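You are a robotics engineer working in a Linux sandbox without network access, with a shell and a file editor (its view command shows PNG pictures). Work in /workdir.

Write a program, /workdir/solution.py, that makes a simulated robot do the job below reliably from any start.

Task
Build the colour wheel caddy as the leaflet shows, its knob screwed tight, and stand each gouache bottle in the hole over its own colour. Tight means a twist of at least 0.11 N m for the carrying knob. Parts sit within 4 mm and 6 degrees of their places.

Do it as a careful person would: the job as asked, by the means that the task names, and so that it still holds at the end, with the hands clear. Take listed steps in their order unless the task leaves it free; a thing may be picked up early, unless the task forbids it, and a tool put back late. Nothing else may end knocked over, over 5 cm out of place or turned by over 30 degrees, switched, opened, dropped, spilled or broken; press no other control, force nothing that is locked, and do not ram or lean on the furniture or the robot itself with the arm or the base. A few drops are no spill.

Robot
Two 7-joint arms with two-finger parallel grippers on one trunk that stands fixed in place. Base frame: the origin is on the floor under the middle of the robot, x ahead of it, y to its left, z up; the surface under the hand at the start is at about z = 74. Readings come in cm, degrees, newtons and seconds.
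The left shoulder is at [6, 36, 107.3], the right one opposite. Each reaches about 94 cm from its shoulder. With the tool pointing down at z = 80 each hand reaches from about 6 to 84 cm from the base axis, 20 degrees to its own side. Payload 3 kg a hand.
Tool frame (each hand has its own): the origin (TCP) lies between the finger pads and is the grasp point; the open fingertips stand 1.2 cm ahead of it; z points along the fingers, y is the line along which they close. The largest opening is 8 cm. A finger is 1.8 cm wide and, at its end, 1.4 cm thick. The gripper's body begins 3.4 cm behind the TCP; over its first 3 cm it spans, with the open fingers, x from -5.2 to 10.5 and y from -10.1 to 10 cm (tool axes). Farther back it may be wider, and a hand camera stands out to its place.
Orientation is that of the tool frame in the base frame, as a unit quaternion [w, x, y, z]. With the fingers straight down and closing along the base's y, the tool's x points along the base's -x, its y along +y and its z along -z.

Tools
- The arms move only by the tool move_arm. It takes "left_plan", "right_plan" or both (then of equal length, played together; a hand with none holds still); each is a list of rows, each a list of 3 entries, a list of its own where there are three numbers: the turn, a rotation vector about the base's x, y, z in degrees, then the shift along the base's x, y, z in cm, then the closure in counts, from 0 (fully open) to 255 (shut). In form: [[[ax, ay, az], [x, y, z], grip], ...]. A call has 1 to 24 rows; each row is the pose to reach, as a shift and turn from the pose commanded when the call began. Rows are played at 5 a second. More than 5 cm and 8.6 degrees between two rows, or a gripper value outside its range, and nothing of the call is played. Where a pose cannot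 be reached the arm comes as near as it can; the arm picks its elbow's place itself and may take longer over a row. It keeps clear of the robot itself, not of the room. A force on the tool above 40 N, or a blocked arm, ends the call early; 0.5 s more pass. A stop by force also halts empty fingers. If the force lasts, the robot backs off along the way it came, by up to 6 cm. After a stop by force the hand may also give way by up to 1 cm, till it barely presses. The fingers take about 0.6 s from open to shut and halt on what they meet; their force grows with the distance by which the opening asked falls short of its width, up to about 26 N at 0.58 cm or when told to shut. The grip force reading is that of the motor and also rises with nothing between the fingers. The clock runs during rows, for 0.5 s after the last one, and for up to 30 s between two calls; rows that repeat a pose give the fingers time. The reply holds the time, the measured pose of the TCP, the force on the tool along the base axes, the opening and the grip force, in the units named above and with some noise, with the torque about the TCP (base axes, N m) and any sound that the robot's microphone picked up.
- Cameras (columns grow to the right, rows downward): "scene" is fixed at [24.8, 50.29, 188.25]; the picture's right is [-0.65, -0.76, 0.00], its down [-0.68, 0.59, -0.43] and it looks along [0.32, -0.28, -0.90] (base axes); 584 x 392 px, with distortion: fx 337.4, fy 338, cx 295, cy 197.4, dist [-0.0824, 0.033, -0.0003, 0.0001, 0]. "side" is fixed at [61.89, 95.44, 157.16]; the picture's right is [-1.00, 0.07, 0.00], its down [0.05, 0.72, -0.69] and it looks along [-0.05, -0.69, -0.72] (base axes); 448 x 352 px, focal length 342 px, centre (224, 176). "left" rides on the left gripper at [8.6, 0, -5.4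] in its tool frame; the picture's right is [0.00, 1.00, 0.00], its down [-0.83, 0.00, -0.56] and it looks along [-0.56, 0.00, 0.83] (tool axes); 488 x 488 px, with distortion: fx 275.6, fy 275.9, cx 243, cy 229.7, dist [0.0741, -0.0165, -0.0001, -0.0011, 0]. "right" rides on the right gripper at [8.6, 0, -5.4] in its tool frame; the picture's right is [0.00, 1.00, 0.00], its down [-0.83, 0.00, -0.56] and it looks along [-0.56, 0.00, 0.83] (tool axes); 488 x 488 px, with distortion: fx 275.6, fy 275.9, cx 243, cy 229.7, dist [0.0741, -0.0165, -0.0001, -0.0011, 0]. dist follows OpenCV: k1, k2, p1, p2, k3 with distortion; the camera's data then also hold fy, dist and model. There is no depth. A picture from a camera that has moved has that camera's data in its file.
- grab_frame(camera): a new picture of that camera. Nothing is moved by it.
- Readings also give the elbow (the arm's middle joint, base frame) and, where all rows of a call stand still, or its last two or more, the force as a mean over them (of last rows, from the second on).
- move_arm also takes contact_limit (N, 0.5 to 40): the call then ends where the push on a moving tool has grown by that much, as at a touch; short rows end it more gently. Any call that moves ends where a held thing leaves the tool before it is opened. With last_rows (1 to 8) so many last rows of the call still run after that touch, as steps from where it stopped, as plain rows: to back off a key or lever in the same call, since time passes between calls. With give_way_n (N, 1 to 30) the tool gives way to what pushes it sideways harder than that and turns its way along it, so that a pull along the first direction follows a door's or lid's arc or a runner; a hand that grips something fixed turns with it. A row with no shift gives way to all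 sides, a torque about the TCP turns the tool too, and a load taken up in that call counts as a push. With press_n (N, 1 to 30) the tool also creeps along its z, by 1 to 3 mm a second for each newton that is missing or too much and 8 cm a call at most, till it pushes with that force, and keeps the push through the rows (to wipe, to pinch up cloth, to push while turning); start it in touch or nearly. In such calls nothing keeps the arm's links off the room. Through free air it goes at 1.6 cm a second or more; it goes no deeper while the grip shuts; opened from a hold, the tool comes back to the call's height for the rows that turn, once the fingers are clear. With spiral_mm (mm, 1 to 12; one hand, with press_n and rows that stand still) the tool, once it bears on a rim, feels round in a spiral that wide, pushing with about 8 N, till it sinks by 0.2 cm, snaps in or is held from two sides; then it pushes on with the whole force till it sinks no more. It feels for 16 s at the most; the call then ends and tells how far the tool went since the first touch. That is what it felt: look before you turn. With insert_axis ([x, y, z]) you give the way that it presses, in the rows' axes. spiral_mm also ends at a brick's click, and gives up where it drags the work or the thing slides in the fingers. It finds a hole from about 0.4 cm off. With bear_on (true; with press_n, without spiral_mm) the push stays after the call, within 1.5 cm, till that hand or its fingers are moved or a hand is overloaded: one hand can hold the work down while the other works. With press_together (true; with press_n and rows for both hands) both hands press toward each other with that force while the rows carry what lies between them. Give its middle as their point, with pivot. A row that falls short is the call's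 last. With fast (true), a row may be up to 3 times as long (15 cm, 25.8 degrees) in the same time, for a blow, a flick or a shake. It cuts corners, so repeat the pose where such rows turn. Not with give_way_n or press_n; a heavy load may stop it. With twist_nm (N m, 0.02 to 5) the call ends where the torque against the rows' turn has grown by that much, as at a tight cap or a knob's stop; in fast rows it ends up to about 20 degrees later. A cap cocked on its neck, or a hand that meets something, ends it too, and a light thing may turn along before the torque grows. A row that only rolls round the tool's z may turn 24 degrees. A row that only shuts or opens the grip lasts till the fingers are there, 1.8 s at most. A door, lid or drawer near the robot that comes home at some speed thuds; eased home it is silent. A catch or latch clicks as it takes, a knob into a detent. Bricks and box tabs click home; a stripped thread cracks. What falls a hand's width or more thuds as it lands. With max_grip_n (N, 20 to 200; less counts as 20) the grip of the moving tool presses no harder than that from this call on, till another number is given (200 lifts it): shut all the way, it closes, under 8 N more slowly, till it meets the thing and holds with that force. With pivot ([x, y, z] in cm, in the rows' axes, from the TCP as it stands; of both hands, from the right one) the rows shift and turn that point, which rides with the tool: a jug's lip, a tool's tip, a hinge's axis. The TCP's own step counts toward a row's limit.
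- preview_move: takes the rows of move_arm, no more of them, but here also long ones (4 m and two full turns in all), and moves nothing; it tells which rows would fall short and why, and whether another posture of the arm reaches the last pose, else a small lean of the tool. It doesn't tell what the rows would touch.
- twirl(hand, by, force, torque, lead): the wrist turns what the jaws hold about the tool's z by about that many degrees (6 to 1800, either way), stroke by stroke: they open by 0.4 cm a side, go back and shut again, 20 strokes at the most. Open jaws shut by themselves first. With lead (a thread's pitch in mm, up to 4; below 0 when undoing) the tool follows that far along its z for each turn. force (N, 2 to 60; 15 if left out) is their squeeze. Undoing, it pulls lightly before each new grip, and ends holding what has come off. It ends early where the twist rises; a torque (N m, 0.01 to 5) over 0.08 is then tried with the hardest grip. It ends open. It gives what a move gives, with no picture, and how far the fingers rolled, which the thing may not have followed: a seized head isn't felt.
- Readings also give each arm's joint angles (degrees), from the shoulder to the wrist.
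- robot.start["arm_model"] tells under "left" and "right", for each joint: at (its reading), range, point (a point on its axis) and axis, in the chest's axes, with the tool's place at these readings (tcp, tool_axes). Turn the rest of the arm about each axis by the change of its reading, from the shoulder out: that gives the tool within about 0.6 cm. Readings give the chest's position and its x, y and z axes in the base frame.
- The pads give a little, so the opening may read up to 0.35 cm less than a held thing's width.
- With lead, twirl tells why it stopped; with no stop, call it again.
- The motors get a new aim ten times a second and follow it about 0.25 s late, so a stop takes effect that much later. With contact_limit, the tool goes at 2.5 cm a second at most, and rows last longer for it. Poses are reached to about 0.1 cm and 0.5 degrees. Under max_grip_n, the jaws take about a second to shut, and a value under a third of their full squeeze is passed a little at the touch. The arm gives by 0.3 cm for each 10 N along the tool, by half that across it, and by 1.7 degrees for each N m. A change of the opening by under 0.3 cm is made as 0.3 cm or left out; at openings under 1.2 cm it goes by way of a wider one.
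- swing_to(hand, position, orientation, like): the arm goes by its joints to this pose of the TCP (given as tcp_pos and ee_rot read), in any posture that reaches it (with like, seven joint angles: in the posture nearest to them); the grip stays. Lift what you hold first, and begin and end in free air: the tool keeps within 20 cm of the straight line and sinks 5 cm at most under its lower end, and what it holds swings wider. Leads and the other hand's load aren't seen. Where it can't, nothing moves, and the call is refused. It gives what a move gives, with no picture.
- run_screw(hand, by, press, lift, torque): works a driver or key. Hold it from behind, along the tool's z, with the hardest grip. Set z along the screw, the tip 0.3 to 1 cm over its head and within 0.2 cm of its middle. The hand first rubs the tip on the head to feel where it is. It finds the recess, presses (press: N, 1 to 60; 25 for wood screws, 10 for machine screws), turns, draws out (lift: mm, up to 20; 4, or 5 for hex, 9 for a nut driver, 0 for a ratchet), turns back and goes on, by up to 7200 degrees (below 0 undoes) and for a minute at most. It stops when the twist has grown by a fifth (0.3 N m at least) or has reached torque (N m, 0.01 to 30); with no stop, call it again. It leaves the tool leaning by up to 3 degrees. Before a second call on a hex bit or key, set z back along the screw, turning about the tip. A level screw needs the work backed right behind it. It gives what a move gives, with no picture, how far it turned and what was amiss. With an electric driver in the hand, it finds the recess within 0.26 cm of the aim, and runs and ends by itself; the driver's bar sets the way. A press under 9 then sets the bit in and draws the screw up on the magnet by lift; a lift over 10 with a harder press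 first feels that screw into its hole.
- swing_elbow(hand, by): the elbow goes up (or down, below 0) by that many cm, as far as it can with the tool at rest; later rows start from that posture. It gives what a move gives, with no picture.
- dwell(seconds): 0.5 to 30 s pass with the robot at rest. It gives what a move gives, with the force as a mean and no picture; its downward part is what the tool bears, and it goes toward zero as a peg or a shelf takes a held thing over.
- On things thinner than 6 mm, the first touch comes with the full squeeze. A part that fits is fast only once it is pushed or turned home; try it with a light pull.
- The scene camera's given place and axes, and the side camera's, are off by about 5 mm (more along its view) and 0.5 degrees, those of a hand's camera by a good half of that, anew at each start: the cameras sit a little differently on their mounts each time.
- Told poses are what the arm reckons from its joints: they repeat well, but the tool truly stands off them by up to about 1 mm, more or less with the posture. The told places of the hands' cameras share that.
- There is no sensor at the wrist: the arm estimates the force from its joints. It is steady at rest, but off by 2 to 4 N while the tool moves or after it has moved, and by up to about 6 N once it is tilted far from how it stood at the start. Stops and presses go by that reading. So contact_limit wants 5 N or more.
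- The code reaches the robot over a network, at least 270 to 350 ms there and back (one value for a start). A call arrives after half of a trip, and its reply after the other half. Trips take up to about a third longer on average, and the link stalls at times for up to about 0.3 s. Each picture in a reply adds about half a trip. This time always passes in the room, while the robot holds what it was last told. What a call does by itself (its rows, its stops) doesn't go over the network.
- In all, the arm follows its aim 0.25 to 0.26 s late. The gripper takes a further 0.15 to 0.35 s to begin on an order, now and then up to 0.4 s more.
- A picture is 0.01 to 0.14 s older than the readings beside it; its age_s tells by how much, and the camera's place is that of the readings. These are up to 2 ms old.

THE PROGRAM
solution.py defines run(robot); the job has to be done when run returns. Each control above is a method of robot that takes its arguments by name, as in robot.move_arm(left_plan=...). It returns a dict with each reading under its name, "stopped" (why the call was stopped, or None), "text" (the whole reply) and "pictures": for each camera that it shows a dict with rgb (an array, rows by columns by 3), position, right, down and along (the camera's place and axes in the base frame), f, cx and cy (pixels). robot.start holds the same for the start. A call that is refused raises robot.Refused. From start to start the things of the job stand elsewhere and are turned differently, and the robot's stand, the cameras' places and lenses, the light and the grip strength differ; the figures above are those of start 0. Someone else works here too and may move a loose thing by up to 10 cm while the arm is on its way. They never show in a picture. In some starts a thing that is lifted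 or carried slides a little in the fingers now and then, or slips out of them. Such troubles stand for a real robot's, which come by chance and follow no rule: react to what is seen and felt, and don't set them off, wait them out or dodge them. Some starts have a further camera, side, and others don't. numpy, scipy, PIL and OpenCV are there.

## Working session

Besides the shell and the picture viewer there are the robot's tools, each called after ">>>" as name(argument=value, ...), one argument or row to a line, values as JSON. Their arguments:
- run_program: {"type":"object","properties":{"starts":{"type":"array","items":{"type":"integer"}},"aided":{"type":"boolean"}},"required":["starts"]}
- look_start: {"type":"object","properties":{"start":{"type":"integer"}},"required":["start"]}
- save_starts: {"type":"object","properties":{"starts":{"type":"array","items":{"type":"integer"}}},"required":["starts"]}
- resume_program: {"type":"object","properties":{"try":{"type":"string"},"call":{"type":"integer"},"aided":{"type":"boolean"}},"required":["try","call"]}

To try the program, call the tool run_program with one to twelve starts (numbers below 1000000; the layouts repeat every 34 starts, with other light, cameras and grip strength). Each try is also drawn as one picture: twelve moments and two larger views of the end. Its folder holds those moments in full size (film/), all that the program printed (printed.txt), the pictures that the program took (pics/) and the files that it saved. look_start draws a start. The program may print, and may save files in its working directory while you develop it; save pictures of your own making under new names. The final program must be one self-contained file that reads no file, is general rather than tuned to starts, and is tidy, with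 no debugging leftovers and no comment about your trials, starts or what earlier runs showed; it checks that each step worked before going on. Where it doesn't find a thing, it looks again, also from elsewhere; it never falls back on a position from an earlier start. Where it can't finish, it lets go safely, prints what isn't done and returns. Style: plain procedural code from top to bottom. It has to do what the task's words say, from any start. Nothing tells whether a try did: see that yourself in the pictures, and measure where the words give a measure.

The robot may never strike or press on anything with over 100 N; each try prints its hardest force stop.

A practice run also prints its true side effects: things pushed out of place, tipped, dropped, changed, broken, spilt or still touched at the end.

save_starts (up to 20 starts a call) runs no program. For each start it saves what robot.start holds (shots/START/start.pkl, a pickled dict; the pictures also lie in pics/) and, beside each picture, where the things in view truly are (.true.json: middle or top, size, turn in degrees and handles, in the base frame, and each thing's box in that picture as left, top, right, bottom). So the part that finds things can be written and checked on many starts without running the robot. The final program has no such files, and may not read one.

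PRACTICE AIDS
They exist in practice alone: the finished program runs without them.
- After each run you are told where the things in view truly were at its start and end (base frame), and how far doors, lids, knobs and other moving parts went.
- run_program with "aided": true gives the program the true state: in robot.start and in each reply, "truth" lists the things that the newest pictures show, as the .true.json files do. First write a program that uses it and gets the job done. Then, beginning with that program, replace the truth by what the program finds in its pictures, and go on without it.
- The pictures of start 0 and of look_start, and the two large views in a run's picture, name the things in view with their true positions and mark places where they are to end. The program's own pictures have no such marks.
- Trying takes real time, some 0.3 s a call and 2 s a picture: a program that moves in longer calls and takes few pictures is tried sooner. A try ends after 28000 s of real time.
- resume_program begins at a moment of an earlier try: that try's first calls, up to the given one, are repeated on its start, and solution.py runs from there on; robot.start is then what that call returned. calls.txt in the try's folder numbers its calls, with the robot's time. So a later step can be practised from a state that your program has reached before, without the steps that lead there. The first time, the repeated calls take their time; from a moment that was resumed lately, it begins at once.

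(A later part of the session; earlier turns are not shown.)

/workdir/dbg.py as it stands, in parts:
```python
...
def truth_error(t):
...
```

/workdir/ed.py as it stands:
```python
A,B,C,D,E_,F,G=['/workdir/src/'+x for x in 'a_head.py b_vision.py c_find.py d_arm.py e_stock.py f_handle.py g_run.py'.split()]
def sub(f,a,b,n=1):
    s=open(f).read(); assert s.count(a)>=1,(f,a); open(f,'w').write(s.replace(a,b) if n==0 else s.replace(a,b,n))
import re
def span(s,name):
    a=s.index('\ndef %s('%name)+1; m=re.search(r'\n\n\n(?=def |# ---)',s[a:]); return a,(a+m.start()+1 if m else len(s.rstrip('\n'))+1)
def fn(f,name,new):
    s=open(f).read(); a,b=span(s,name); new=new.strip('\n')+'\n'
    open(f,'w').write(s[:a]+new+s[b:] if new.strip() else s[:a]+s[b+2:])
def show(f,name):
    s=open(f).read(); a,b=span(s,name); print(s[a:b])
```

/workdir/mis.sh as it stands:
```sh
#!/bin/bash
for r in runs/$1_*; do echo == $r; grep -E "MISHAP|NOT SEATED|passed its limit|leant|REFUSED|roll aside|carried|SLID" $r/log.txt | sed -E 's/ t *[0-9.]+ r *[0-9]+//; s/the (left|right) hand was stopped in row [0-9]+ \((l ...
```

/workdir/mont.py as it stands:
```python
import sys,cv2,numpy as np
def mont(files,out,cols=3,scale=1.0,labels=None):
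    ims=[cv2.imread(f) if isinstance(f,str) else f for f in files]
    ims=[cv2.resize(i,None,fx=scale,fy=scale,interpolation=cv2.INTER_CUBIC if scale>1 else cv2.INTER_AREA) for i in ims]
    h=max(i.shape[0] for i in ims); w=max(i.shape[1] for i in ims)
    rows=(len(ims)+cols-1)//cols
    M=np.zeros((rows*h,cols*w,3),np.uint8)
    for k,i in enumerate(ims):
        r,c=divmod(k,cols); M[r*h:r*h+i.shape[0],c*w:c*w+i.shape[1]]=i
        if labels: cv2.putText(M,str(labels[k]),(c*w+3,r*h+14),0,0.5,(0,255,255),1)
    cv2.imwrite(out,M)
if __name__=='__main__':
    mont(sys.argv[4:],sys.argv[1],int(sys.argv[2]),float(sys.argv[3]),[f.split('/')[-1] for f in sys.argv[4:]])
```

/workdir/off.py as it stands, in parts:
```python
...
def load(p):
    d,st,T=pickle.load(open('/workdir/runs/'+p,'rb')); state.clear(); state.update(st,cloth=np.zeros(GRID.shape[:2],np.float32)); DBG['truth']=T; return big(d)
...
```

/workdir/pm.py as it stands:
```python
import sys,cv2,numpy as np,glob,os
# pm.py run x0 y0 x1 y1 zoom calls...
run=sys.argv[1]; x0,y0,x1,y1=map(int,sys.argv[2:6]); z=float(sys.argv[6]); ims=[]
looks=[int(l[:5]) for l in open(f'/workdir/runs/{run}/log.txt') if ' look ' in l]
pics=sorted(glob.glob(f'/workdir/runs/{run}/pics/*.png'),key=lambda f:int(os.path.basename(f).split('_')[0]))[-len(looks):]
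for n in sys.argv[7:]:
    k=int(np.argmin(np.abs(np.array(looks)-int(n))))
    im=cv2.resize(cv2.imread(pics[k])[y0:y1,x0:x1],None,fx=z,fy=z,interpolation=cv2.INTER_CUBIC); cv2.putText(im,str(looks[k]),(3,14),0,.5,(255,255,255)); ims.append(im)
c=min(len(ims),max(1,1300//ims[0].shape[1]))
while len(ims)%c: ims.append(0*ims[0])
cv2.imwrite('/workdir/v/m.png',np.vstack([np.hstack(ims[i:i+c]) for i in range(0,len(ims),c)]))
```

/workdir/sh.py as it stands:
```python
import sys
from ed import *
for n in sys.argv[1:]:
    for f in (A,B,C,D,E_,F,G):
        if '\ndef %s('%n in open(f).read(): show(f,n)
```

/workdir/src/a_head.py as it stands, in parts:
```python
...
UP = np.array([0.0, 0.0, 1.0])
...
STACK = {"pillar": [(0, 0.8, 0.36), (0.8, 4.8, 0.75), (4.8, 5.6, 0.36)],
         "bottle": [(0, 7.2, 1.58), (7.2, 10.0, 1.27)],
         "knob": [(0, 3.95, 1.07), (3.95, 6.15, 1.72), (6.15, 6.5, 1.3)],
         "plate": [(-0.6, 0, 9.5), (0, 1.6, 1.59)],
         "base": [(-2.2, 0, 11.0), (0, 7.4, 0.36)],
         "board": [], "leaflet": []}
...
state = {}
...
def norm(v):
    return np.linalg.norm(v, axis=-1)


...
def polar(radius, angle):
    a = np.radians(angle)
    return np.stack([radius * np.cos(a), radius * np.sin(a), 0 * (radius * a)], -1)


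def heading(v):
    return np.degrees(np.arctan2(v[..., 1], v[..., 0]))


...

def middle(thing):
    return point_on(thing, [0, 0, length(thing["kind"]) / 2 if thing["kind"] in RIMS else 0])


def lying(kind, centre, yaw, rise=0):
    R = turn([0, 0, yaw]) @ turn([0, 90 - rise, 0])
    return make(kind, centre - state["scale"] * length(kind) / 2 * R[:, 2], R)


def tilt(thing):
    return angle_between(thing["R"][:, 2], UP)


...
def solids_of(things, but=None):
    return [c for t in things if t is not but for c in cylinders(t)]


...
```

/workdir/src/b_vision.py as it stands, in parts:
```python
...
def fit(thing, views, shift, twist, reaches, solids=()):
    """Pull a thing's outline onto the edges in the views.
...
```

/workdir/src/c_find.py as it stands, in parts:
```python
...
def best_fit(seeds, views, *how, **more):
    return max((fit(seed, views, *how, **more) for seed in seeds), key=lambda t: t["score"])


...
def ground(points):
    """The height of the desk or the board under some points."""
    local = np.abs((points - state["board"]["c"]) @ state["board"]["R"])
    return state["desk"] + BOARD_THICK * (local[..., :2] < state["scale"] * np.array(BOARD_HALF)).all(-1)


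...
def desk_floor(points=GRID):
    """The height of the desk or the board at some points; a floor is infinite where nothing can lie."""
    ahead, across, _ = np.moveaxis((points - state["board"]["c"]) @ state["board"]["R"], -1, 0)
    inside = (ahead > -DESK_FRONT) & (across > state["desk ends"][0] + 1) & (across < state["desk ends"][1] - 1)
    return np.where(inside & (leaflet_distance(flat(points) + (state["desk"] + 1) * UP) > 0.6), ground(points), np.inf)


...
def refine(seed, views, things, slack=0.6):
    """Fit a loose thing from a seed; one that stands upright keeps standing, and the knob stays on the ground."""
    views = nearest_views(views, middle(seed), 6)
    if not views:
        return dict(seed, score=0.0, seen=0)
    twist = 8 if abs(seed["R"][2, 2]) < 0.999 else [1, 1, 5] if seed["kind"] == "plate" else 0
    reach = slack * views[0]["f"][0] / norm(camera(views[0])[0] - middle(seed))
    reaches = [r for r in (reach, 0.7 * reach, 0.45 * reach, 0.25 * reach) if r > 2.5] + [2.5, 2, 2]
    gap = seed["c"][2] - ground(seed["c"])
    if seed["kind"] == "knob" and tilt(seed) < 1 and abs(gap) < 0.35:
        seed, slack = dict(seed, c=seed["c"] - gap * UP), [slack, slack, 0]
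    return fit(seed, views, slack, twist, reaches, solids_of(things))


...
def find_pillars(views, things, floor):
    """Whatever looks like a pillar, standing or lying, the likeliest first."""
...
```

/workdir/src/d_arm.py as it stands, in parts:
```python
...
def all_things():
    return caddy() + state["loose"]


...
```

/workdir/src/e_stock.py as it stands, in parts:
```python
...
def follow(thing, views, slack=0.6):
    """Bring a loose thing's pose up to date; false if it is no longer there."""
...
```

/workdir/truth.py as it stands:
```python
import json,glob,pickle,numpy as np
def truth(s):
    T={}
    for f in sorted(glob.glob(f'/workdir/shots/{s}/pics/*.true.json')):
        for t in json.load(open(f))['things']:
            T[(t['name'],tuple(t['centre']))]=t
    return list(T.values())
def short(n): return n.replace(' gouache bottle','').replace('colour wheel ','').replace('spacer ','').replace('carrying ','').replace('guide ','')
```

```bash
cd /workdir; ./mis.sh 060 170 | grep -v "REFUSED\|SLID"; grep -E "PLAN|pillar.*TRUE" runs/060_start272/log.txt | grep -v "hold\|seated" | cut -c1-190 | head -60
```

```text
== runs/060_start265
== runs/060_start266
 178 MISHAP a knob nearby may have moved
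 490 PLAN roll aside bottle green [ 61.77 -50.44  75.28] {'cost': (-8.747942989369946), 'hand': 'right', 'P': ([ 61.91, -48.87,  78.08]), 'shift': ([-3.98,  0.37, -0.  ])
 507 PLAN roll aside bottle green [ 60.31 -50.26  75.28] {'cost': (-10.16277735420288), 'hand': 'right', 'P': ([ 62.43, -48.86,  77.48]), 'shift': ([-3.99,  0.33, -0.  ])
 691 MISHAP the bottle has slipped out of the fingers
 712 PLAN roll aside bottle pink [ 58.84 -15.91  75.88] {'cost': (-7.807915037945228), 'hand': 'right', 'P': ([ 57.74, -14.79,  78.88]), 'shift': ([-2.86, -2.8 , -0.  ]),
 718 move_arm {} r [57.73, -14.82, 78.82] F [-0.3, -0.2, -1.0] w 1.8 STOP stopped in row 3 (right hand): the force on the tool passed its limit at 40 N (the readings are 
 729 PLAN roll aside bottle pink [ 58.85 -15.9   75.88] {'cost': (-7.799713124416313), 'hand': 'right', 'P': ([ 57.75, -14.78,  78.88]), 'shift': ([-2.86, -2.8 , -0.  ]),
== runs/060_start267
== runs/060_start268
== runs/060_start269
 181 MISHAP the pillar is not where it was
== runs/060_start270
== runs/060_start271
  86 carried [-5.    3.06 -0.  ] [-4.94  3.08  0.08]
 755 carried [ 4.96 -3.02 -0.  ] [ 4.98 -3.1   0.04]
== runs/060_start272
 188 carried [ 8.03 -1.96  0.  ] [ 7.97 -2.02  0.01]
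== runs/060_start273
== runs/060_start274
 420 MISHAP the caddy is not where it was
== runs/060_start275
== runs/060_start276
  85 carried [-2.    0.99  0.  ] [-2.05  0.95 -0.04]
 232 move_arm {} l [77.94, 25.92, 76.4] F [-0.25, -1.05, 3.33] w 2.94 STOP stopped in row 1 (left hand): the force on the tool passed its limit at 40 N (the readings are 
  82 t 133.2 r 325 stock pillar None 0 [35.82 54.8  76.83] tilt 0 score 0.70 TRUE[spacer e[ 0.02 -0.    0.03] tilt 0.0/0]
  82 t 133.2 r 325 stock pillar None 0 [41.06 44.32 76.81] tilt 0 score 0.68 TRUE[spacer e[-0.04  0.02  0.01] tilt 0.0/0]
  82 t 133.2 r 325 stock pillar None 0 [32.63 33.78 76.82] tilt 0 score 0.67 TRUE[spacer e[0.03 0.08 0.02] tilt 0.0/0]
  82 t 133.2 r 325 stock pillar None 0 [44.21 26.28 74.32] tilt 91 score 0.57 TRUE[spacer e[ 0.11 -0.42 -0.48] tilt 91.0/90]
  82 t 133.2 r 333 PLAN pillar None [35.82 54.8  76.83] tilt 0 left ((4.5, 30, 0, 1.8), (30)) cost 1.5 pillar 3 [65.1  20.41 76.09] 0.0
  86 t 170.2 r 351 follow pillar None [35.86 54.78 76.82] moved [ 0.04 -0.01 -0.  ] tilt 0.0 score 0.60 TRUE[spacer e[ 0.06 -0.02  0.02] tilt 0.0/0]
  86 t 170.2 r 351 follow pillar None [41.13 44.25 76.72] moved [ 0.07 -0.07 -0.1 ] tilt 0.0 score 0.67 TRUE[spacer e[ 0.03 -0.05 -0.08] tilt 0.0/0]
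  88 t 172.4 r 353 follow pillar None [35.85 54.77 76.82] moved [-0.01 -0.01 -0.01] tilt 0.0 score 0.59 TRUE[spacer e[ 0.05 -0.03  0.02] tilt 0.0/0]
 112 t 206.4 r 396 PLAN pillar None [41.13 44.25 76.72] tilt 0 left ((4.5, 30, 0, 1.8), (15)) cost 1.4 pillar 2 [60.51 18.93 76.  ] 0.0
 116 t 214.9 r 401 follow pillar None [41.17 44.31 76.71] moved [ 0.04  0.06 -0.01] tilt 0.0 score 0.54 TRUE[spacer e[ 0.07  0.01 -0.09] tilt 0.0/0]
 116 t 214.9 r 401 follow pillar None [32.69 33.8  76.82] moved [0.07 0.02 0.  ] tilt 0.0 score 0.67 TRUE[spacer e[0.09 0.1  0.02] tilt 0.0/0]
 116 t 214.9 r 401 follow pillar None [44.35 26.32 74.26] moved [ 0.15  0.04 -0.06] tilt 88.4 score 0.73 TRUE[spacer e[ 0.25 -0.38 -0.54] tilt 88.4/90]
 118 t 217.1 r 403 follow pillar None [41.14 44.3  76.75] moved [-0.03 -0.01  0.04] tilt 0.0 score 0.57 TRUE[spacer e[ 0.04  0.   -0.05] tilt 0.0/0]
 142 t 250.5 r 446 PLAN pillar None [32.69 33.8  76.82] tilt 0 left ((4.2, 42, 0, 1.8), (0)) cost 1.6 pillar 4 [63.58 24.95 76.  ] 0.0
 146 t 258.4 r 451 follow pillar None [32.7  33.69 76.69] moved [ 0.   -0.11 -0.13] tilt 0.0 score 0.64 TRUE[spacer e[ 0.1  -0.01 -0.11] tilt 0.0/0]
 148 t 260.6 r 453 follow pillar None [32.72 33.71 76.67] moved [ 0.02  0.02 -0.02] tilt 0.0 score 0.71 TRUE[spacer e[ 0.12  0.01 -0.13] tilt 0.0/0]
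 179 t 311.9 r 509 follow pillar None [44.22 26.23 74.22] moved [-0.14 -0.09 -0.04] tilt 89.6 score 0.59 TRUE[spacer e[ 0.12 -0.47 -0.58] tilt 89.6/90]
 277 t 520.4 r 915 stock pillar None 0 [70.98 21.66 80.16] tilt 0 score 0.42 TRUE[spacer e[-0.62 -1.24  1.36] tilt 0.0/0]
 284 t 568.0 r 939 follow pillar None [71.1  21.76 80.16] moved [ 0.12  0.1  -0.01] tilt 0.0 score 0.26 TRUE[spacer e[-0.5  -1.14  1.36] tilt 0.0/0]
 325 t 629.3 r1037 stock pillar None 0 [71.4  18.24 79.77] tilt 0 score 0.41 TRUE[spacer e[-1.6  -0.06  0.97] tilt 0.0/0]
 332 t 677.1 r1063 follow pillar None [71.29 18.36 80.23] moved [-0.11  0.12  0.45] tilt 0.0 score 0.31 TRUE[spacer e[-1.71  0.06  1.43] tilt 0.0/0]
 373 t 740.4 r1166 stock pillar None 0 [ 68.53 -43.6   74.67] tilt 92 score 0.40 TRUE[spacer e[  0.03 -60.5   -4.13] tilt 91.5/0]
 380 t 783.8 r1189 follow pillar None [ 68.32 -43.59  74.73] moved [-0.22  0.01  0.05] tilt 92.7 score 0.37 TRUE[spacer e[ -0.18 -60.49  -4.07] tilt 92.7/0]
 501 t1033.6 r1557 stock pillar None 0 [ 66.91 -41.75  74.69] tilt 90 score 0.41 TRUE[spacer e[ -1.59 -58.65  -4.11] tilt 89.8/0]
 509 t1077.6 r1578 follow pillar None [ 66.9  -41.84  74.27] moved [-0.01 -0.1  -0.42] tilt 85.7 score 0.39 TRUE[spacer e[ -1.6  -58.74  -4.53] tilt 85.7/0]
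 509 t1077.6 r1587 stock pillar None 0 [ 67.25 -41.15  76.82] tilt 0 score 0.41 TRUE[spacer e[ -1.25 -58.05  -1.98] tilt 0.0/0]
 519 t1105.5 r1604 follow pillar None [ 67.36 -41.23  76.92] moved [ 0.11 -0.08  0.1 ] tilt 0.0 score 0.33 TRUE[spacer e[ -1.14 -58.13  -1.88] tilt 0.0/0]
 519 t1105.5 r1612 stock pillar None 0 [ 74.95 -21.05  74.81] tilt 92 score 0.37 TRUE[spacer e[  6.45 -37.95  -3.99] tilt 91.8/0]
 526 t1128.0 r1626 follow pillar None [ 74.88 -19.66  74.24] moved [-0.07  1.39 -0.56] tilt 91.5 score 0.27 TRUE[spacer e[  6.38 -36.56  -4.56] tilt 91.5/0]
 526 t1128.0 r1633 stock pillar None 0 [64.13  0.41 77.53] tilt 0 score 0.39 TRUE[spacer e[ -4.37 -16.49  -1.27] tilt 0.0/0]
 532 t1150.7 r1648 follow pillar None [64.24  0.51 77.38] moved [ 0.11  0.11 -0.15] tilt 0.0 score 0.12 TRUE[spacer e[ -4.26 -16.39  -1.42] tilt 0.0/0]
 570 t1214.0 r1754 stock pillar None 0 [70.04 23.03 80.35] tilt 0 score 0.40 TRUE[spacer e[-1.56  0.13  1.55] tilt 0.0/0]
```

```bash
cd /workdir && python3 pm.py 060_start272 0 0 488 488 0.88 175 177 179; cat src/e_stock.py | sed -n 1,215p
```

```text
# ---------------------------------------------------------------- what is where

def kind_of(slot):
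    return "bottle" if slot in HUE else slot.split()[0]


def seat(slot):
    """The place of a part in the caddy."""
    if slot in HUE:
        local = polar(BOTTLE_RING, 45 * list(HUE).index(slot)) - POCKET_DEPTH * UP
    elif slot in PILLARS:
        local = polar(PIN_RING, 45 + 90 * PILLARS.index(slot)) - PEG * UP
    else:
        local = (PILLAR_BODY + PLATE_THICK + BOSS * (slot == "knob")) * UP
    return make(kind_of(slot), point_on(state["base"], local), state["base"]["R"], slot=slot, score=0.8)


def caddy():
    return [state["base"]] + [seat(slot) for slot in state["built"]] if state["base"] else []


def others(*things):
    return [t for t in all_things() if not any(t is u or t.get("slot", 0) == u.get("slot", 1) for u in things)]


def loose(kind):
    return [t for t in state["loose"] if t["kind"] == kind]


def lacking(kind):
    return sum(kind_of(slot) == kind for slot in SLOTS if slot not in state["built"]) - len(loose(kind))


def on_base(thing):
    return norm(flat(middle(thing) - state["base"]["c"])) < BASE_APOTHEM + 7 * (thing["kind"] == "plate")


def stray_plates():
    """The loose plate, if it lies on the base or the pillars."""
    return [plate for plate in loose("plate") if on_base(plate)]


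def forget(thing):
    state["loose"] = [t for t in state["loose"] if t is not thing]


def is_there(thing, views, rest):
    """Whether the views bear out a fitted thing."""
    if thing["kind"] == "bottle" and tilt(thing) > 30:
        paint = max(mean_likeness(side_colours(thing, views, rest, *band), thing["paint"]) for band in ((0.3, 0.9), (4.6, 6.8)))
        return thing["score"] > 0.33 and paint > (0.12 if thing["score"] > 0.52 else 0.4)
    if thing["kind"] == "pillar":
        floats = tilt(thing) < 3 and thing["c"][2] > support(middle(thing)) + 0.9
        return thing["score"] > 0.36 and not floats and solid_distance(middle(thing)[None], solids_of(rest))[0] > 0.3 * (thing["score"] < 0.6)
    return thing["score"] > 0.42


def in_sight(thing, views):
    ends = point_on(thing, [[0, 0, 0.3], [0, 0, length(thing["kind"]) / 2], [0, 0, length(thing["kind"])]])
    solids = solids_of(others(thing))
    return [v for v in views if sees(v, ends, solids).sum() > 1 and norm(camera(v)[0] - ends[1]) < 48]


def support(points):
    """The height of the ground, or of the top of what is built, under some points."""
    top = (seat("plate") if "plate" in state["built"] else state["base"])["c"]
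    return np.where((norm(flat(points - top)) < BASE_APOTHEM) & (points[..., 2] > top[2] - 1), top[2], ground(points))


def laid_flat(thing):
    """A pillar or bottle that seems to lie on a level top, put exactly there."""
    centre, radius = middle(thing), state["scale"] * max(r for _, _, r in STACK[thing["kind"]])
    if thing["kind"] == "knob" or abs(tilt(thing) - 90) > 3 or abs(centre[2] - support(centre) - radius) > 0.25:
        return thing
    R = turn_onto(thing["R"][:, 2], flat(thing["R"][:, 2]))
    return dict(thing, c=flat(centre) + (support(centre) + radius) * UP + R @ (thing["c"] - centre), R=R @ thing["R"])


def follow(thing, views, slack=0.6):
    """Bring a loose thing's pose up to date; false if it is no longer there."""
    rest = others(thing)
    again = refine(thing, views, rest, slack)
    again = polish(again, views, rest) if len(views) > 2 or thing["kind"] == "bottle" and tilt(thing) < 8 else again
    if not is_there(again, views, rest) and tilt(thing) > 30:
        across = unit(np.cross(thing["R"][:, 2], UP))
        seeds = [dict(thing, c=thing["c"] + k * across) for k in (-2.4, -1.2, 1.2, 2.4)]
        again = max((refine(seed, views, rest, 0.9) for seed in seeds), key=lambda t: t["score"])
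    note("follow", thing["kind"], thing.get("paint"), middle(again), "moved", middle(again) - middle(thing), "tilt %.1f score %.2f" % (tilt(again), again["score"]), truth_error(again))  #D
    if is_there(again, views, rest):
        thing.update(laid_flat(again))
    return is_there(again, views, rest)


def name_bottles():
    """Give each loose bottle one of the paints that are still to be placed; green and teal tell how far all hues are off."""
    bottles, paints = loose("bottle"), [p for p in HUE if p not in state["built"]]
    for bottle in bottles:
        state["tints"].update({p: wrap(bottle["hue"] - HUE[p]) for p in ("green", "teal") if abs(wrap(bottle["hue"] - HUE[p])) < 15})
    tint = 0.4 * sum(state["tints"].values())
    misfit = np.array([[wrap(b["hue"] - tint - HUE[p]) ** 2 for p in paints] for b in bottles]).reshape(len(bottles), len(paints))
    named = {i: paints[k] for i, k in zip(*linear_sum_assignment(np.minimum(misfit, 30 ** 2))) if misfit[i, k] < 20 ** 2}
    for i, bottle in enumerate(bottles):
        bottle["paint"] = named.get(i)
        if i not in named:
            forget(bottle)


def add_bottles(bottles, views):
    for bottle in bottles:
        state["loose"].append(dict(bottle, hue=bottle_hue(bottle, views, all_things())))
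    name_bottles()


def unseen_paints():
    return set(HUE) - {bottle["paint"] for bottle in loose("bottle")} - set(state["built"])


def raised_floors():
    """The top of what is built and that of the loose plate, as floors that a dropped part may lie on."""
    floor = support(GRID + 200 * UP)
    plates = [t["c"] for t in loose("plate") if tilt(t) < 3]
    return [np.where(floor > ground(GRID), floor, np.inf)] + [np.where(norm(flat(GRID - c)) < PLATE_APOTHEM, c[2], np.inf) for c in plates]


def find_lacking(views, floors):
    if lacking("plate") and views:
        state["loose"] += find_plate(views, all_things())
    for floor in floors:
        if lacking("bottle"):
            add_bottles(find_standing_bottles(views, all_things(), floor), views)
        for paint in sorted(HUE, key=lambda p: p not in unseen_paints()):
            if any(abs(wrap(HUE[p] - HUE[paint])) < 40 for p in unseen_paints()):
                add_bottles(find_lying_bottle(views, all_things(), floor, paint), views)
        if lacking("knob"):
            state["loose"] += find_knob(views, all_things(), floor)
    if lacking("pillar"):
        found = sorted((p for floor in floors for p in find_pillars(views, all_things(), floor)), key=lambda p: -p["score"])
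        note("pillar scores", [(middle(p)[:2].round(), round(tilt(p)), round(p["score"], 2)) for p in found[:7]])  #D
        found = [p for p in found if p["score"] > 0.48 - 0.04 * state["surveys"] and is_there(p, views, all_things())
                 and all(norm(middle(p) - place) > 1 for place in state["no pillar"])]
        state["loose"] += found[:lacking("pillar")]


def take_stock(views, dropped=False):
    """Check the known loose things against the views, and search the views for those that lack."""
    for thing in list(state["loose"]):
        if len(in_sight(thing, views)) > 1 and not follow(thing, views):
            forget(thing)
    if dropped and views:
        find_in_seats(views)
    if views:
        find_lacking(views, [desk_floor()] + raised_floors() * dropped)
    for thing in state["loose"]:  #D
        note("stock", thing["kind"], thing.get("paint"), "%.0f" % (thing.get("hue") or 0), middle(thing), "tilt %.0f score %.2f" % (tilt(thing), thing["score"]), truth_error(thing))  #D


def sweep(hand, places, yaw, pitch):
    """Pictures from those of some places over the desk that the hand can get to."""
    R = tool_axes(yaw, pitch)
    P = np.array([[x, y, state["desk"] + 29] for x, y in places], float)
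    views, fine = [], np.isfinite(pose_costs(hand, P, np.tile(R, (len(P), 1, 1)), 8, all_things()))
    make_way_for(hand)
    widen(hand)
    for place in P[fine]:
        travel(hand, place, R)
        views.append(look(hand))
    return views


def survey(turned=0):
    """Pictures of the whole desk, taken along the board; each round looks from other places."""
    board, views = state["board"], []
    shift = (0, 7, -6)[turned % 3]
    for hand in HANDS:
        columns = [c for c in np.arange(-52, 53, 17) + shift if (point_on(board, [0, c, 0])[1] > 2) == (hand == "left")]
        rows = [(v + shift / 2, u) for k, u in enumerate(columns) for v in (-27, -9, 8)[::1 - 2 * (k % 2)]]
        places = [(board["c"] + board["R"] @ [v, u, 0])[:2] for v, u in rows]
        if places:
            views += sweep(hand, places, (0, -25, 25)[turned % 3] * SIDE[hand], 5)
    return views


def set_up():
    """Find the base and the furniture, calibrate both hand cameras and take stock of the parts."""
    state.update(base=None, leaflet=None, loose=[], tints={}, desk=DESK_HEIGHT, scale=0.97, eye={h: np.zeros(6) for h in HANDS},
                 calibrated={h: False for h in HANDS}, white={h: np.array([215.0, 195, 170]) for h in HANDS})
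    views = sweep("left", [(46, 42), (66, 42), (66, 18), (48, 10)], 0, 10)
    views += sweep("right", [(48, -10), (66, -6), (66, -30), (46, -30)], 0, 10)
    base = find_base(views)
    if not base:
        views += sweep("right", [(58, -18), (56, 4)], 25, 0) + sweep("left", [(56, 30), (58, 6)], -25, 0)
        base = find_base(views)
    if not base:
        raise RuntimeError("the base was not found")
    for hand in HANDS:
        state["base"] = base
        own = [v for v in views if v["hand"] == hand] + look_at(base["c"], 5, [hand], 26)
        base = calibrate(hand, own, base, hand == HANDS[0])
    state["base"], state["desk"] = base, base["c"][2] - BASE_THICK * state["scale"] - BOARD_THICK
    find_furniture(views)
    views += survey()
    find_furniture(views)
    take_stock(views)
    find_cloth(views, all_things())
    dump("survey", views)  #D
    while state["surveys"] < 2 and any(lacking(kind_of(slot)) for slot in SLOTS):
        state["surveys"] += 1
        views += survey(state["surveys"])
        take_stock(views)


def search():
    """Look all over the desk, from new places each time, for a thing that has gone missing."""
    state["surveys"] += 1
```

View /workdir/v/m.png

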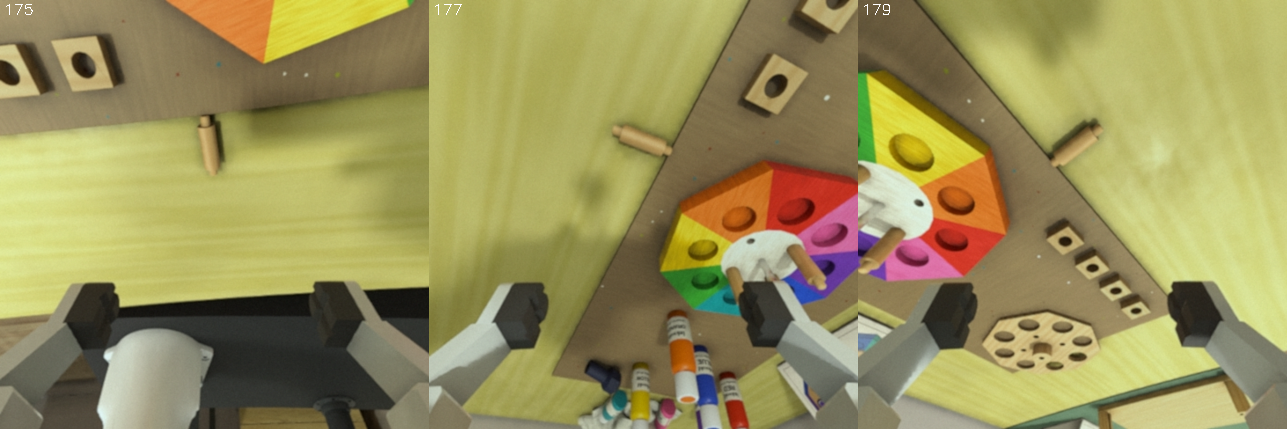

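```bash
cd /workdir && python3 sh.py best_fit nearest_views polish find_pillars find_lying_bottle find_knob search; grep -n "refine(" src/*.py; ls runs/060_start272/d_* | head -4
```

```text
def best_fit(seeds, views, *how, **more):
    return max((fit(seed, views, *how, **more) for seed in seeds), key=lambda t: t["score"])

def nearest_views(views, point, count):
    views = [v for v in views if sees(v, point + polar(2, np.arange(4) * 90.0)).sum() > 1]
    return sorted(views, key=lambda v: norm(camera(v)[0] - point))[:count]

def polish(thing, views, things):
    """Refit a thing from seeds around it for as long as that betters the fit."""
    while thing["score"] < 0.68:
        along, centre = thing["R"][:, 2], middle(thing)
        if 30 < tilt(thing) < 150:
            nudges = [(0.9 * unit(flat(along)), 0), (0.5 * unit(np.cross(UP, along)), 0), (0, 13)]
        else:
            nudges = [(0.4 * thing["R"][:, 0], 0), (0.4 * thing["R"][:, 1], 0), (0.6 * along, 0)]
        seeds = [dict(thing, c=centre + k * shift + turn(k * yaw * UP) @ (thing["c"] - centre), R=turn(k * yaw * UP) @ thing["R"])
                 for shift, yaw in nudges for k in (-1, 1)]
        best = max((refine(seed, views, things, 0.45) for seed in seeds), key=lambda t: t["score"])
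        if best["score"] < thing["score"] + 0.04:
            break
        thing = best
    return thing

def find_pillars(views, things, floor):
    """Whatever looks like a pillar, standing or lying, the likeliest first."""
    scale, level, free = state["scale"], floor.min(), free_floor(floor, things, 0.7)
    sides, trust = np.zeros((2,) + GRID.shape[:2], np.float32), np.full(GRID.shape[:2], 0.1)
    for view in views:
        cells = view_window(view)
        points = GRID[cells] + (level + 3) * UP
        across = np.cross(UP, unit(flat(points - camera(view)[0])))
        slices = [plan_view(view, level + z, cells) for z in (1.9, 2.7, 3.5, 4.3)]
        weight = np.min([w for _, w in slices], axis=0)
        strength = np.zeros(GRID.shape[:2], np.float32)
        strength[cells] = (np.mean([edges(image) for image, _ in slices], axis=0) * np.exp(-2j * np.radians(heading(across)))).real
        for k, side in enumerate((-1, 1)):
            sides[k][cells] += weight * on_grid(strength, points + side * 0.75 * scale * across)
        trust[cells] += weight
    wood = [blur(paint_field(views, level + z, "wood"), 0.4) for z in (4.9, 1.2)]
    cues = [sides.mean(0) / trust, ring_response(views, floor, 4.8, [0.75]), ring_response(views, floor, 5.6, [0.33])]
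    standing = np.cbrt(np.prod(np.maximum(cues, 0), axis=0)) * wood[0]
    seeds = [make("pillar", place) for _, place, _ in peaks(lambda R: standing, [0], 18, 0.8, free)]
    holders = holder_distance(GRID + state["board"]["c"][2] * UP)
    bare = np.where(holders > 0, free_floor(floor, things, 0.3), np.inf)
    field = sum(fuse(views, z + 0.75 * scale, edges) * (bare == z) for z in np.unique(floor[np.isfinite(floor)]))
    flanks = [line([-1.9, y, 0], [1.9, y, 0], 16) for y in (-0.78, 0.78)]
    beyond, onward = (np.concatenate(p) for p in zip(*(line([3.6 * k, y, 0], [5.6 * k, y, 0], 8) for k in (-1, 1) for y in (-0.7, 0.7))))

    def lies(R):
        both = np.minimum(*(edge_response(field, scale * points @ R.T, tangents @ R.T) for points, tangents in flanks))
        return (both - np.maximum(edge_response(field, beyond @ R.T, onward @ R.T), 0)) * wood[1]

    spots = peaks(lies, np.arange(0, 180, 10), 14, 0.9, np.where(holders > 0.3, free, np.inf))
    seeds += [lying("pillar", place + 0.75 * scale * UP, yaw) for _, place, yaw in spots]
    fits, found = sorted((refine(seed, views, things, 0.4) for seed in seeds), key=lambda t: -t["score"]), []
    for pillar in sorted((polish(t, views, things) if t["score"] > 0.2 else t for t in fits), key=lambda t: -t["score"]):
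        if pillar["seen"] > 60 and all(norm(middle(pillar) - middle(other)) > 2.5 for other in found):
            found.append(pillar)
    return found

def find_lying_bottle(views, things, floor, paint):
    field, scale = paint_field(views, floor.min() + 2.6, paint), state["scale"]
    zones = [(patch(-4.9, -3.9, -1.2, 1.3), 1), (patch(-0.6, 2.2, -1.2, 1.3), 0.7), (patch(-3.5, -1.2, -1, 1.1), -0.7),
             (patch(-6.6, -5.8, -1.2, 1.3), -0.5), (patch(-5, 2, 2.2, 2.8), -0.4), (patch(-5, 2, -2.7, -2.1), -0.4)]
    points = scale * np.concatenate([p for p, _ in zones])
    weights = np.concatenate([np.full(len(p), w / len(p)) for p, w in zones])
    best = dict(merit=0)
    for value, place, yaw in peaks(lambda R: respond(field, points @ R.T, weights), np.arange(0, 360, 12), 4, 3, free_floor(floor, things, 0.5)):
        if value < 0.25:
            break
        seeds = [lying("bottle", place + (1.58 * scale + 5 * np.sin(np.radians(rise))) * UP, yaw + more, rise)
                 for more, rise in ((0, 0), (-15, 5), (15, 5), (0, 14))]
        for bottle in (refine(seed, views, things, 0.9) for seed in seeds):
            foot = mean_likeness(side_colours(bottle, views, things, 0.3, 0.9), paint)
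            label = mean_likeness(side_colours(bottle, views, things, 1.4, 3.6), "white")
            body = mean_likeness(side_colours(bottle, views, things, 4.6, 6.8), paint)
            merit = bottle["score"] * foot * min(label / 0.6, 1) * (1 + body)
            if merit > best["merit"]:
                best = dict(bottle, merit=merit)
    return [polish(best, views, things)] if best["merit"] > 0.25 else []

def find_knob(views, things, floor):
    def merit(knob):
        return knob["score"] * mean_likeness(side_colours(knob, views, things, 0.4, 2) + side_colours(knob, views, things, 4.3, 5.8), "navy")

    scale, seeds, free = state["scale"], [], free_floor(floor, things, 0.5)
    for height in (2.2, 5.5):
        field = paint_field(views, floor.min() + height, "navy")
        for value, foot, _ in peaks(lambda R: blur(field, 1.2) - 2 * blur(field, 4.5), [0], 3, 5, free):
            if value > 0.15 and height < 3:
                seeds += [lying("knob", foot + 1.5 * scale * UP - polar(1.1, yaw), yaw, 10) for yaw in np.arange(0, 360, 20.0)]
            elif value > 0.15:
                seeds += [make("knob", foot), make("knob", foot + length("knob") * scale * UP, turn([180, 0, 0]))]
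    fits = sorted((refine(seed, views, things, 0.9) for seed in seeds), key=merit)
    fits = sorted((polish(knob, views, things) for knob in fits[-3:]), key=merit)
    note("knob merits", [(middle(k).round(1), round(tilt(k)), round(merit(k), 2)) for k in fits[-1:]])  #D
    return [knob for knob in fits[-1:] if merit(knob) > 0.35]

def search():
    """Look all over the desk, from new places each time, for a thing that has gone missing."""
    state["surveys"] += 1
    take_stock(survey(state["surveys"]), dropped=True)

src/c_find.py:287:def refine(seed, views, things, slack=0.6):
src/c_find.py:311:        best = max((refine(seed, views, things, 0.45) for seed in seeds), key=lambda t: t["score"])
src/c_find.py:365:        plates = [refine(dict(seed, R=seed["R"] @ turn([0, 0, more])), views, things) for seed in seeds for more in (0, 45)]
src/c_find.py:376:        bottle = refine(make("bottle", place), views, things + found, 0.4)
src/c_find.py:395:        for bottle in (refine(seed, views, things, 0.9) for seed in seeds):
src/c_find.py:417:    fits = sorted((refine(seed, views, things, 0.9) for seed in seeds), key=merit)
src/c_find.py:454:    fits, found = sorted((refine(seed, views, things, 0.4) for seed in seeds), key=lambda t: -t["score"]), []
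src/e_stock.py:83:    again = refine(thing, views, rest, slack)
src/e_stock.py:88:        again = max((refine(seed, views, rest, 0.9) for seed in seeds), key=lambda t: t["score"])
src/f_handle.py:179:        gone = refine(thing, views[-1:], others(thing), slack)["score"] < 0.4 * thing["score"] * (len(views) > 1)
src/f_handle.py:200:    again = refine(thing, views, others(thing), 0.25)
runs/060_start272/d_inspect_0179.pkl
runs/060_start272/d_inspect_0284.pkl
runs/060_start272/d_inspect_0332.pkl
runs/060_start272/d_inspect_0380.pkl
```

```bash
cd /workdir && cat > e5.py <<'E'
from ed import *
sub(C,'''    """Fit a loose thing from a seed; one that stands upright keeps standing, and the knob stays on the ground."""''',
'''    """Fit a loose thing from a seed; one that stands upright keeps standing, the knob stays on the ground, and nothing sinks into it."""''')
sub(C,'''    return fit(seed, views, slack, twist, reaches, solids_of(things))
''','''    found = fit(seed, views, slack, twist, reaches, solids_of(things))
    centre, yaw = middle(found), heading(found["R"][:, 2])
    sunk = ground(centre + polar(1, np.arange(4) * 90.0)).min() + girth(found["kind"]) - centre[2]
    if sunk < 0.25 or found["kind"] not in ("pillar", "bottle") or abs(tilt(found) - 90) > 15:
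        return found
    seeds = [dict(found, **lying(found["kind"], centre + sunk * UP + polar(aside, yaw + 90), yaw)) for aside in (-0.5, 0, 0.5)]
    return best_fit(seeds, views, [slack, slack, 0], [0, 0, 8], reaches, solids_of(things))
''')
sub(A,'''def middle(thing):''','''def girth(kind):
    """The largest radius."""
    return state["scale"] * max(r for _, _, r in STACK[kind])


def middle(thing):''')
sub(E_,'''middle(thing), state["scale"] * max(r for _, _, r in STACK[thing["kind"]])''','''middle(thing), girth(thing["kind"])''')
E
python3 e5.py; cat > t79.py <<'E'
from off import *
for f in sorted(glob.glob('runs/0[56]*/d_inspect_*.pkl'),reverse=True):
    V,t=load(f[5:])
    if t['kind']!='pillar': continue
    t=[x for x in state['loose'] if norm(x['c']-t['c'])<1e-6][0]
    a=truth_error(t); ok=follow(t,V); print(f[5:],a,'->',ok,'%.2f'%t['score'],truth_error(t),flush=True)
V=load('060_start272/'+os.path.basename(glob.glob('runs/060_start272/d_survey*')[0]))
state['loose']=[t for t in state['loose'] if t['kind']!='pillar']; t0=time.time()
for p in find_pillars(V,all_things(),desk_floor())[:7]: print(middle(p),'%.2f'%p['score'],truth_error(p))
print(time.time()-t0)
E
python3 t79.py
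```

```text
060_start272/d_inspect_0532.pkl TRUE[spacer e[ -4.37 -16.49  -1.27] tilt 0.0/0] -> False 0.39 TRUE[spacer e[ -4.37 -16.49  -1.27] tilt 0.0/0]
060_start272/d_inspect_0526.pkl TRUE[spacer e[  6.45 -37.95  -3.99] tilt 91.8/0] -> False 0.37 TRUE[spacer e[  6.45 -37.95  -3.99] tilt 91.8/0]
060_start272/d_inspect_0519.pkl TRUE[spacer e[ -1.25 -58.05  -1.98] tilt 0.0/0] -> False 0.41 TRUE[spacer e[ -1.25 -58.05  -1.98] tilt 0.0/0]
060_start272/d_inspect_0509.pkl TRUE[spacer e[ -1.59 -58.65  -4.11] tilt 89.8/0] -> True 0.43 TRUE[spacer e[ -1.6  -57.74  -3.47] tilt 93.4/0]
060_start272/d_inspect_0380.pkl TRUE[spacer e[  0.03 -60.5   -4.13] tilt 91.5/0] -> True 0.38 TRUE[spacer e[ -0.18 -60.48  -3.96] tilt 90.0/0]
060_start272/d_inspect_0332.pkl TRUE[spacer e[-1.6  -0.06  0.97] tilt 0.0/0] -> False 0.41 TRUE[spacer e[-1.6  -0.06  0.97] tilt 0.0/0]
060_start272/d_inspect_0284.pkl TRUE[spacer e[-0.62 -1.24  1.36] tilt 0.0/0] -> False 0.42 TRUE[spacer e[-0.62 -1.24  1.36] tilt 0.0/0]
060_start272/d_inspect_0179.pkl TRUE[spacer e[ 0.25 -0.38 -0.54] tilt 88.4/90] -> True 0.56 TRUE[spacer e[-0.    0.03  0.04] tilt 90.0/90]
060_start269/d_inspect_0203.pkl TRUE[spacer e[ 0.   -0.02  0.1 ] tilt 90.0/90] -> True 0.64 TRUE[spacer e[ 0.01 -0.02  0.07] tilt 90.0/90]
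060_start269/d_inspect_0176.pkl TRUE[spacer e[ 0.   -0.01  0.07] tilt 90.0/90] -> True 0.55 TRUE[spacer e[-0.   -0.02  0.07] tilt 90.0/90]
060_start267/d_inspect_0177.pkl TRUE[spacer e[-0.08 -0.09 -0.02] tilt 0.0/0] -> True 0.61 TRUE[spacer e[-0.07 -0.07 -0.12] tilt 0.0/0]
058_start264/d_inspect_0184.pkl TRUE[spacer e[0.11 0.08 0.02] tilt 0.0/0] -> True 0.68 TRUE[spacer e[-0.02  0.07 -0.01] tilt 0.0/0]
058_start259/d_inspect_0186.pkl TRUE[spacer e[ 0.07 -0.02  0.03] tilt 0.0/0] -> True 0.50 TRUE[spacer e[-0.03 -0.01  0.03] tilt 0.0/0]
058_start258/d_inspect_0176.pkl TRUE[spacer e[ 0.03  0.05 -0.06] tilt 89.4/90] -> True 0.78 TRUE[spacer e[ 0.07  0.06 -0.05] tilt 90.0/90]
058_start252/d_inspect_0175.pkl TRUE[spacer e[-0.03  0.01 -0.04] tilt 0.0/0] -> True 0.69 TRUE[spacer e[ 0.01 -0.01 -0.09] tilt 0.0/0]
058_start227/d_inspect_0178.pkl TRUE[spacer e[-0.05 -0.08  0.01] tilt 0.0/0] -> True 0.70 TRUE[spacer e[-0.1   0.02  0.06] tilt 0.0/0]
055_start243/d_inspect_0188.pkl TRUE[spacer e[ 0.02  0.03 -0.  ] tilt 0.0/0] -> True 0.71 TRUE[spacer e[-0.01  0.07  0.04] tilt 0.0/0]
054_start236/d_inspect_0561.pkl TRUE[spacer e[ 0.03 -0.12 -0.04] tilt 90.0/90] -> True 0.56 TRUE[spacer e[ 0.   -0.01 -0.04] tilt 90.0/90]
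054_start236/d_inspect_0471.pkl TRUE[spacer e[ 0.15 -0.06  0.24] tilt 102.0/108] -> True 0.74 TRUE[spacer e[ 0.06 -0.05  0.12] tilt 108.0/108]
054_start236/d_inspect_0465.pkl TRUE[spacer e[-0.03 -0.03  0.  ] tilt 90.5/90] -> True 0.70 TRUE[spacer e[-0.03 -0.04 -0.04] tilt 90.0/90]
054_start236/d_inspect_0459.pkl TRUE[spacer e[ 0.01 -0.13  0.1 ] tilt 91.3/90] -> True 0.75 TRUE[spacer e[ 0.04 -0.07 -0.04] tilt 90.0/90]
053_start240/d_inspect_0191.pkl TRUE[spacer e[0.01 0.05 0.  ] tilt 90.1/90] -> True 0.75 TRUE[spacer e[ 0.01  0.05 -0.02] tilt 90.0/90]
053_start236/d_inspect_0797.pkl TRUE[spacer e[-4.44 -6.79 -0.71] tilt 0.0/1] -> False 0.40 TRUE[spacer e[-4.44 -6.79 -0.71] tilt 0.0/1]
053_start236/d_inspect_0682.pkl TRUE[spacer e[-4.27 -0.64  0.42] tilt 0.0/1] -> False 0.40 TRUE[spacer e[-4.27 -0.64  0.42] tilt 0.0/1]
053_start236/d_inspect_0646.pkl TRUE[spacer e[-3.78 -5.9  -1.88] tilt 0.0/1] -> False 0.40 TRUE[spacer e[-3.78 -5.9  -1.88] tilt 0.0/1]
053_start236/d_inspect_0599.pkl TRUE[spacer e[-1.64  2.75 -0.12] tilt 0.0/1] -> False 0.43 TRUE[spacer e[-1.64  2.75 -0.12] tilt 0.0/1]
053_start236/d_inspect_0592.pkl TRUE[spacer e[-1.91  0.1   0.93] tilt 0.0/0] -> False 0.41 TRUE[spacer e[-1.91  0.1   0.93] tilt 0.0/0]
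053_start236/d_inspect_0492.pkl TRUE[spacer e[ 0.07  0.02 -0.04] tilt 90.0/90] -> True 0.61 TRUE[spacer e[ 0.04  0.05 -0.04] tilt 90.0/90]
053_start236/d_inspect_0458.pkl TRUE[spacer e[-0.03 -0.02  0.  ] tilt 90.6/90] -> True 0.79 TRUE[spacer e[-0.01 -0.   -0.04] tilt 90.0/90]
053_start236/d_inspect_0387.pkl TRUE[spacer e[ 0.03 -0.04 -0.05] tilt 22.5/157] -> True 0.82 TRUE[spacer e[ 0.04 -0.06  0.04] tilt 22.5/157]
053_start236/d_inspect_0305.pkl TRUE[spacer e[ 0.07 -0.09 -0.04] tilt 90.0/90] -> True 0.62 TRUE[spacer e[ 0.04 -0.03  0.22] tilt 91.2/90]
050_start253/d_inspect_0178.pkl TRUE[spacer e[ 0.16 -0.08 -0.31] tilt 90.1/90] -> True 0.62 TRUE[spacer e[ 0.13 -0.01 -0.  ] tilt 90.0/90]
050_start249/d_inspect_0180.pkl TRUE[spacer e[ 0.05 -0.06 -0.33] tilt 94.0/90] -> True 0.56 TRUE[spacer e[ 0.14  0.02 -0.14] tilt 93.6/90]
050_start247/d_inspect_0176.pkl TRUE[spacer e[-0.04  0.02  0.01] tilt 90.0/90] -> True 0.59 TRUE[spacer e[-0.03 -0.    0.01] tilt 90.0/90]
050_start238/d_inspect_0187.pkl TRUE[spacer e[ 0.05 -0.18 -0.05] tilt 90.0/90] -> True 0.68 TRUE[spacer e[ 0.03 -0.05 -0.05] tilt 90.0/90]
050_start235/d_inspect_0187.pkl TRUE[spacer e[ 0.18  0.11 -0.05] tilt 90.0/90] -> True 0.50 TRUE[spacer e[ 0.06  0.11 -0.05] tilt 90.0/90]
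050_start235/d_inspect_0151.pkl TRUE[spacer e[0.04 0.12 0.03] tilt 0.0/0] -> True 0.58 TRUE[spacer e[-0.01  0.09  0.11] tilt 0.0/0]
050_start224/d_inspect_0229.pkl TRUE[spacer e[ 0.02 -0.04 -0.24] tilt 0.0/0] -> True 0.51 TRUE[spacer e[-0.05 -0.05  0.17] tilt 0.0/0]
050_start224/d_inspect_0196.pkl TRUE[spacer e[-0.05 -0.05 -0.13] tilt 91.5/90] -> True 0.70 TRUE[spacer e[-0.01 -0.    0.19] tilt 90.4/90]
050_start217/d_inspect_0180.pkl TRUE[spacer e[-0.01  0.02  0.11] tilt 0.0/0] -> True 0.55 TRUE[spacer e[-0.01  0.05  0.15] tilt 0.0/0]
[35.82 54.8  76.83] 0.70 TRUE[spacer e[ 0.02 -0.    0.03] tilt 0.0/0]
[41.06 44.32 76.81] 0.68 TRUE[spacer e[-0.04  0.02  0.01] tilt 0.0/0]
[32.63 33.78 76.82] 0.67 TRUE[spacer e[0.03 0.08 0.02] tilt 0.0/0]
[44.12 26.52 75.12] 0.53 TRUE[spacer e[ 0.02 -0.18  0.32] tilt 90.0/90]
[50.48 35.42 77.74] 0.36 TRUE[spacer e[6.38 8.72 2.94] tilt 0.0/90]
[49.08 40.88 76.58] 0.34 TRUE[spacer e[ 7.98 -3.42 -0.22] tilt 0.0/0]
[ 68.18 -43.33  74.86] 0.32 TRUE[spacer e[ 24.08 -70.03   0.06] tilt 87.5/90]
24.5948486328125
```

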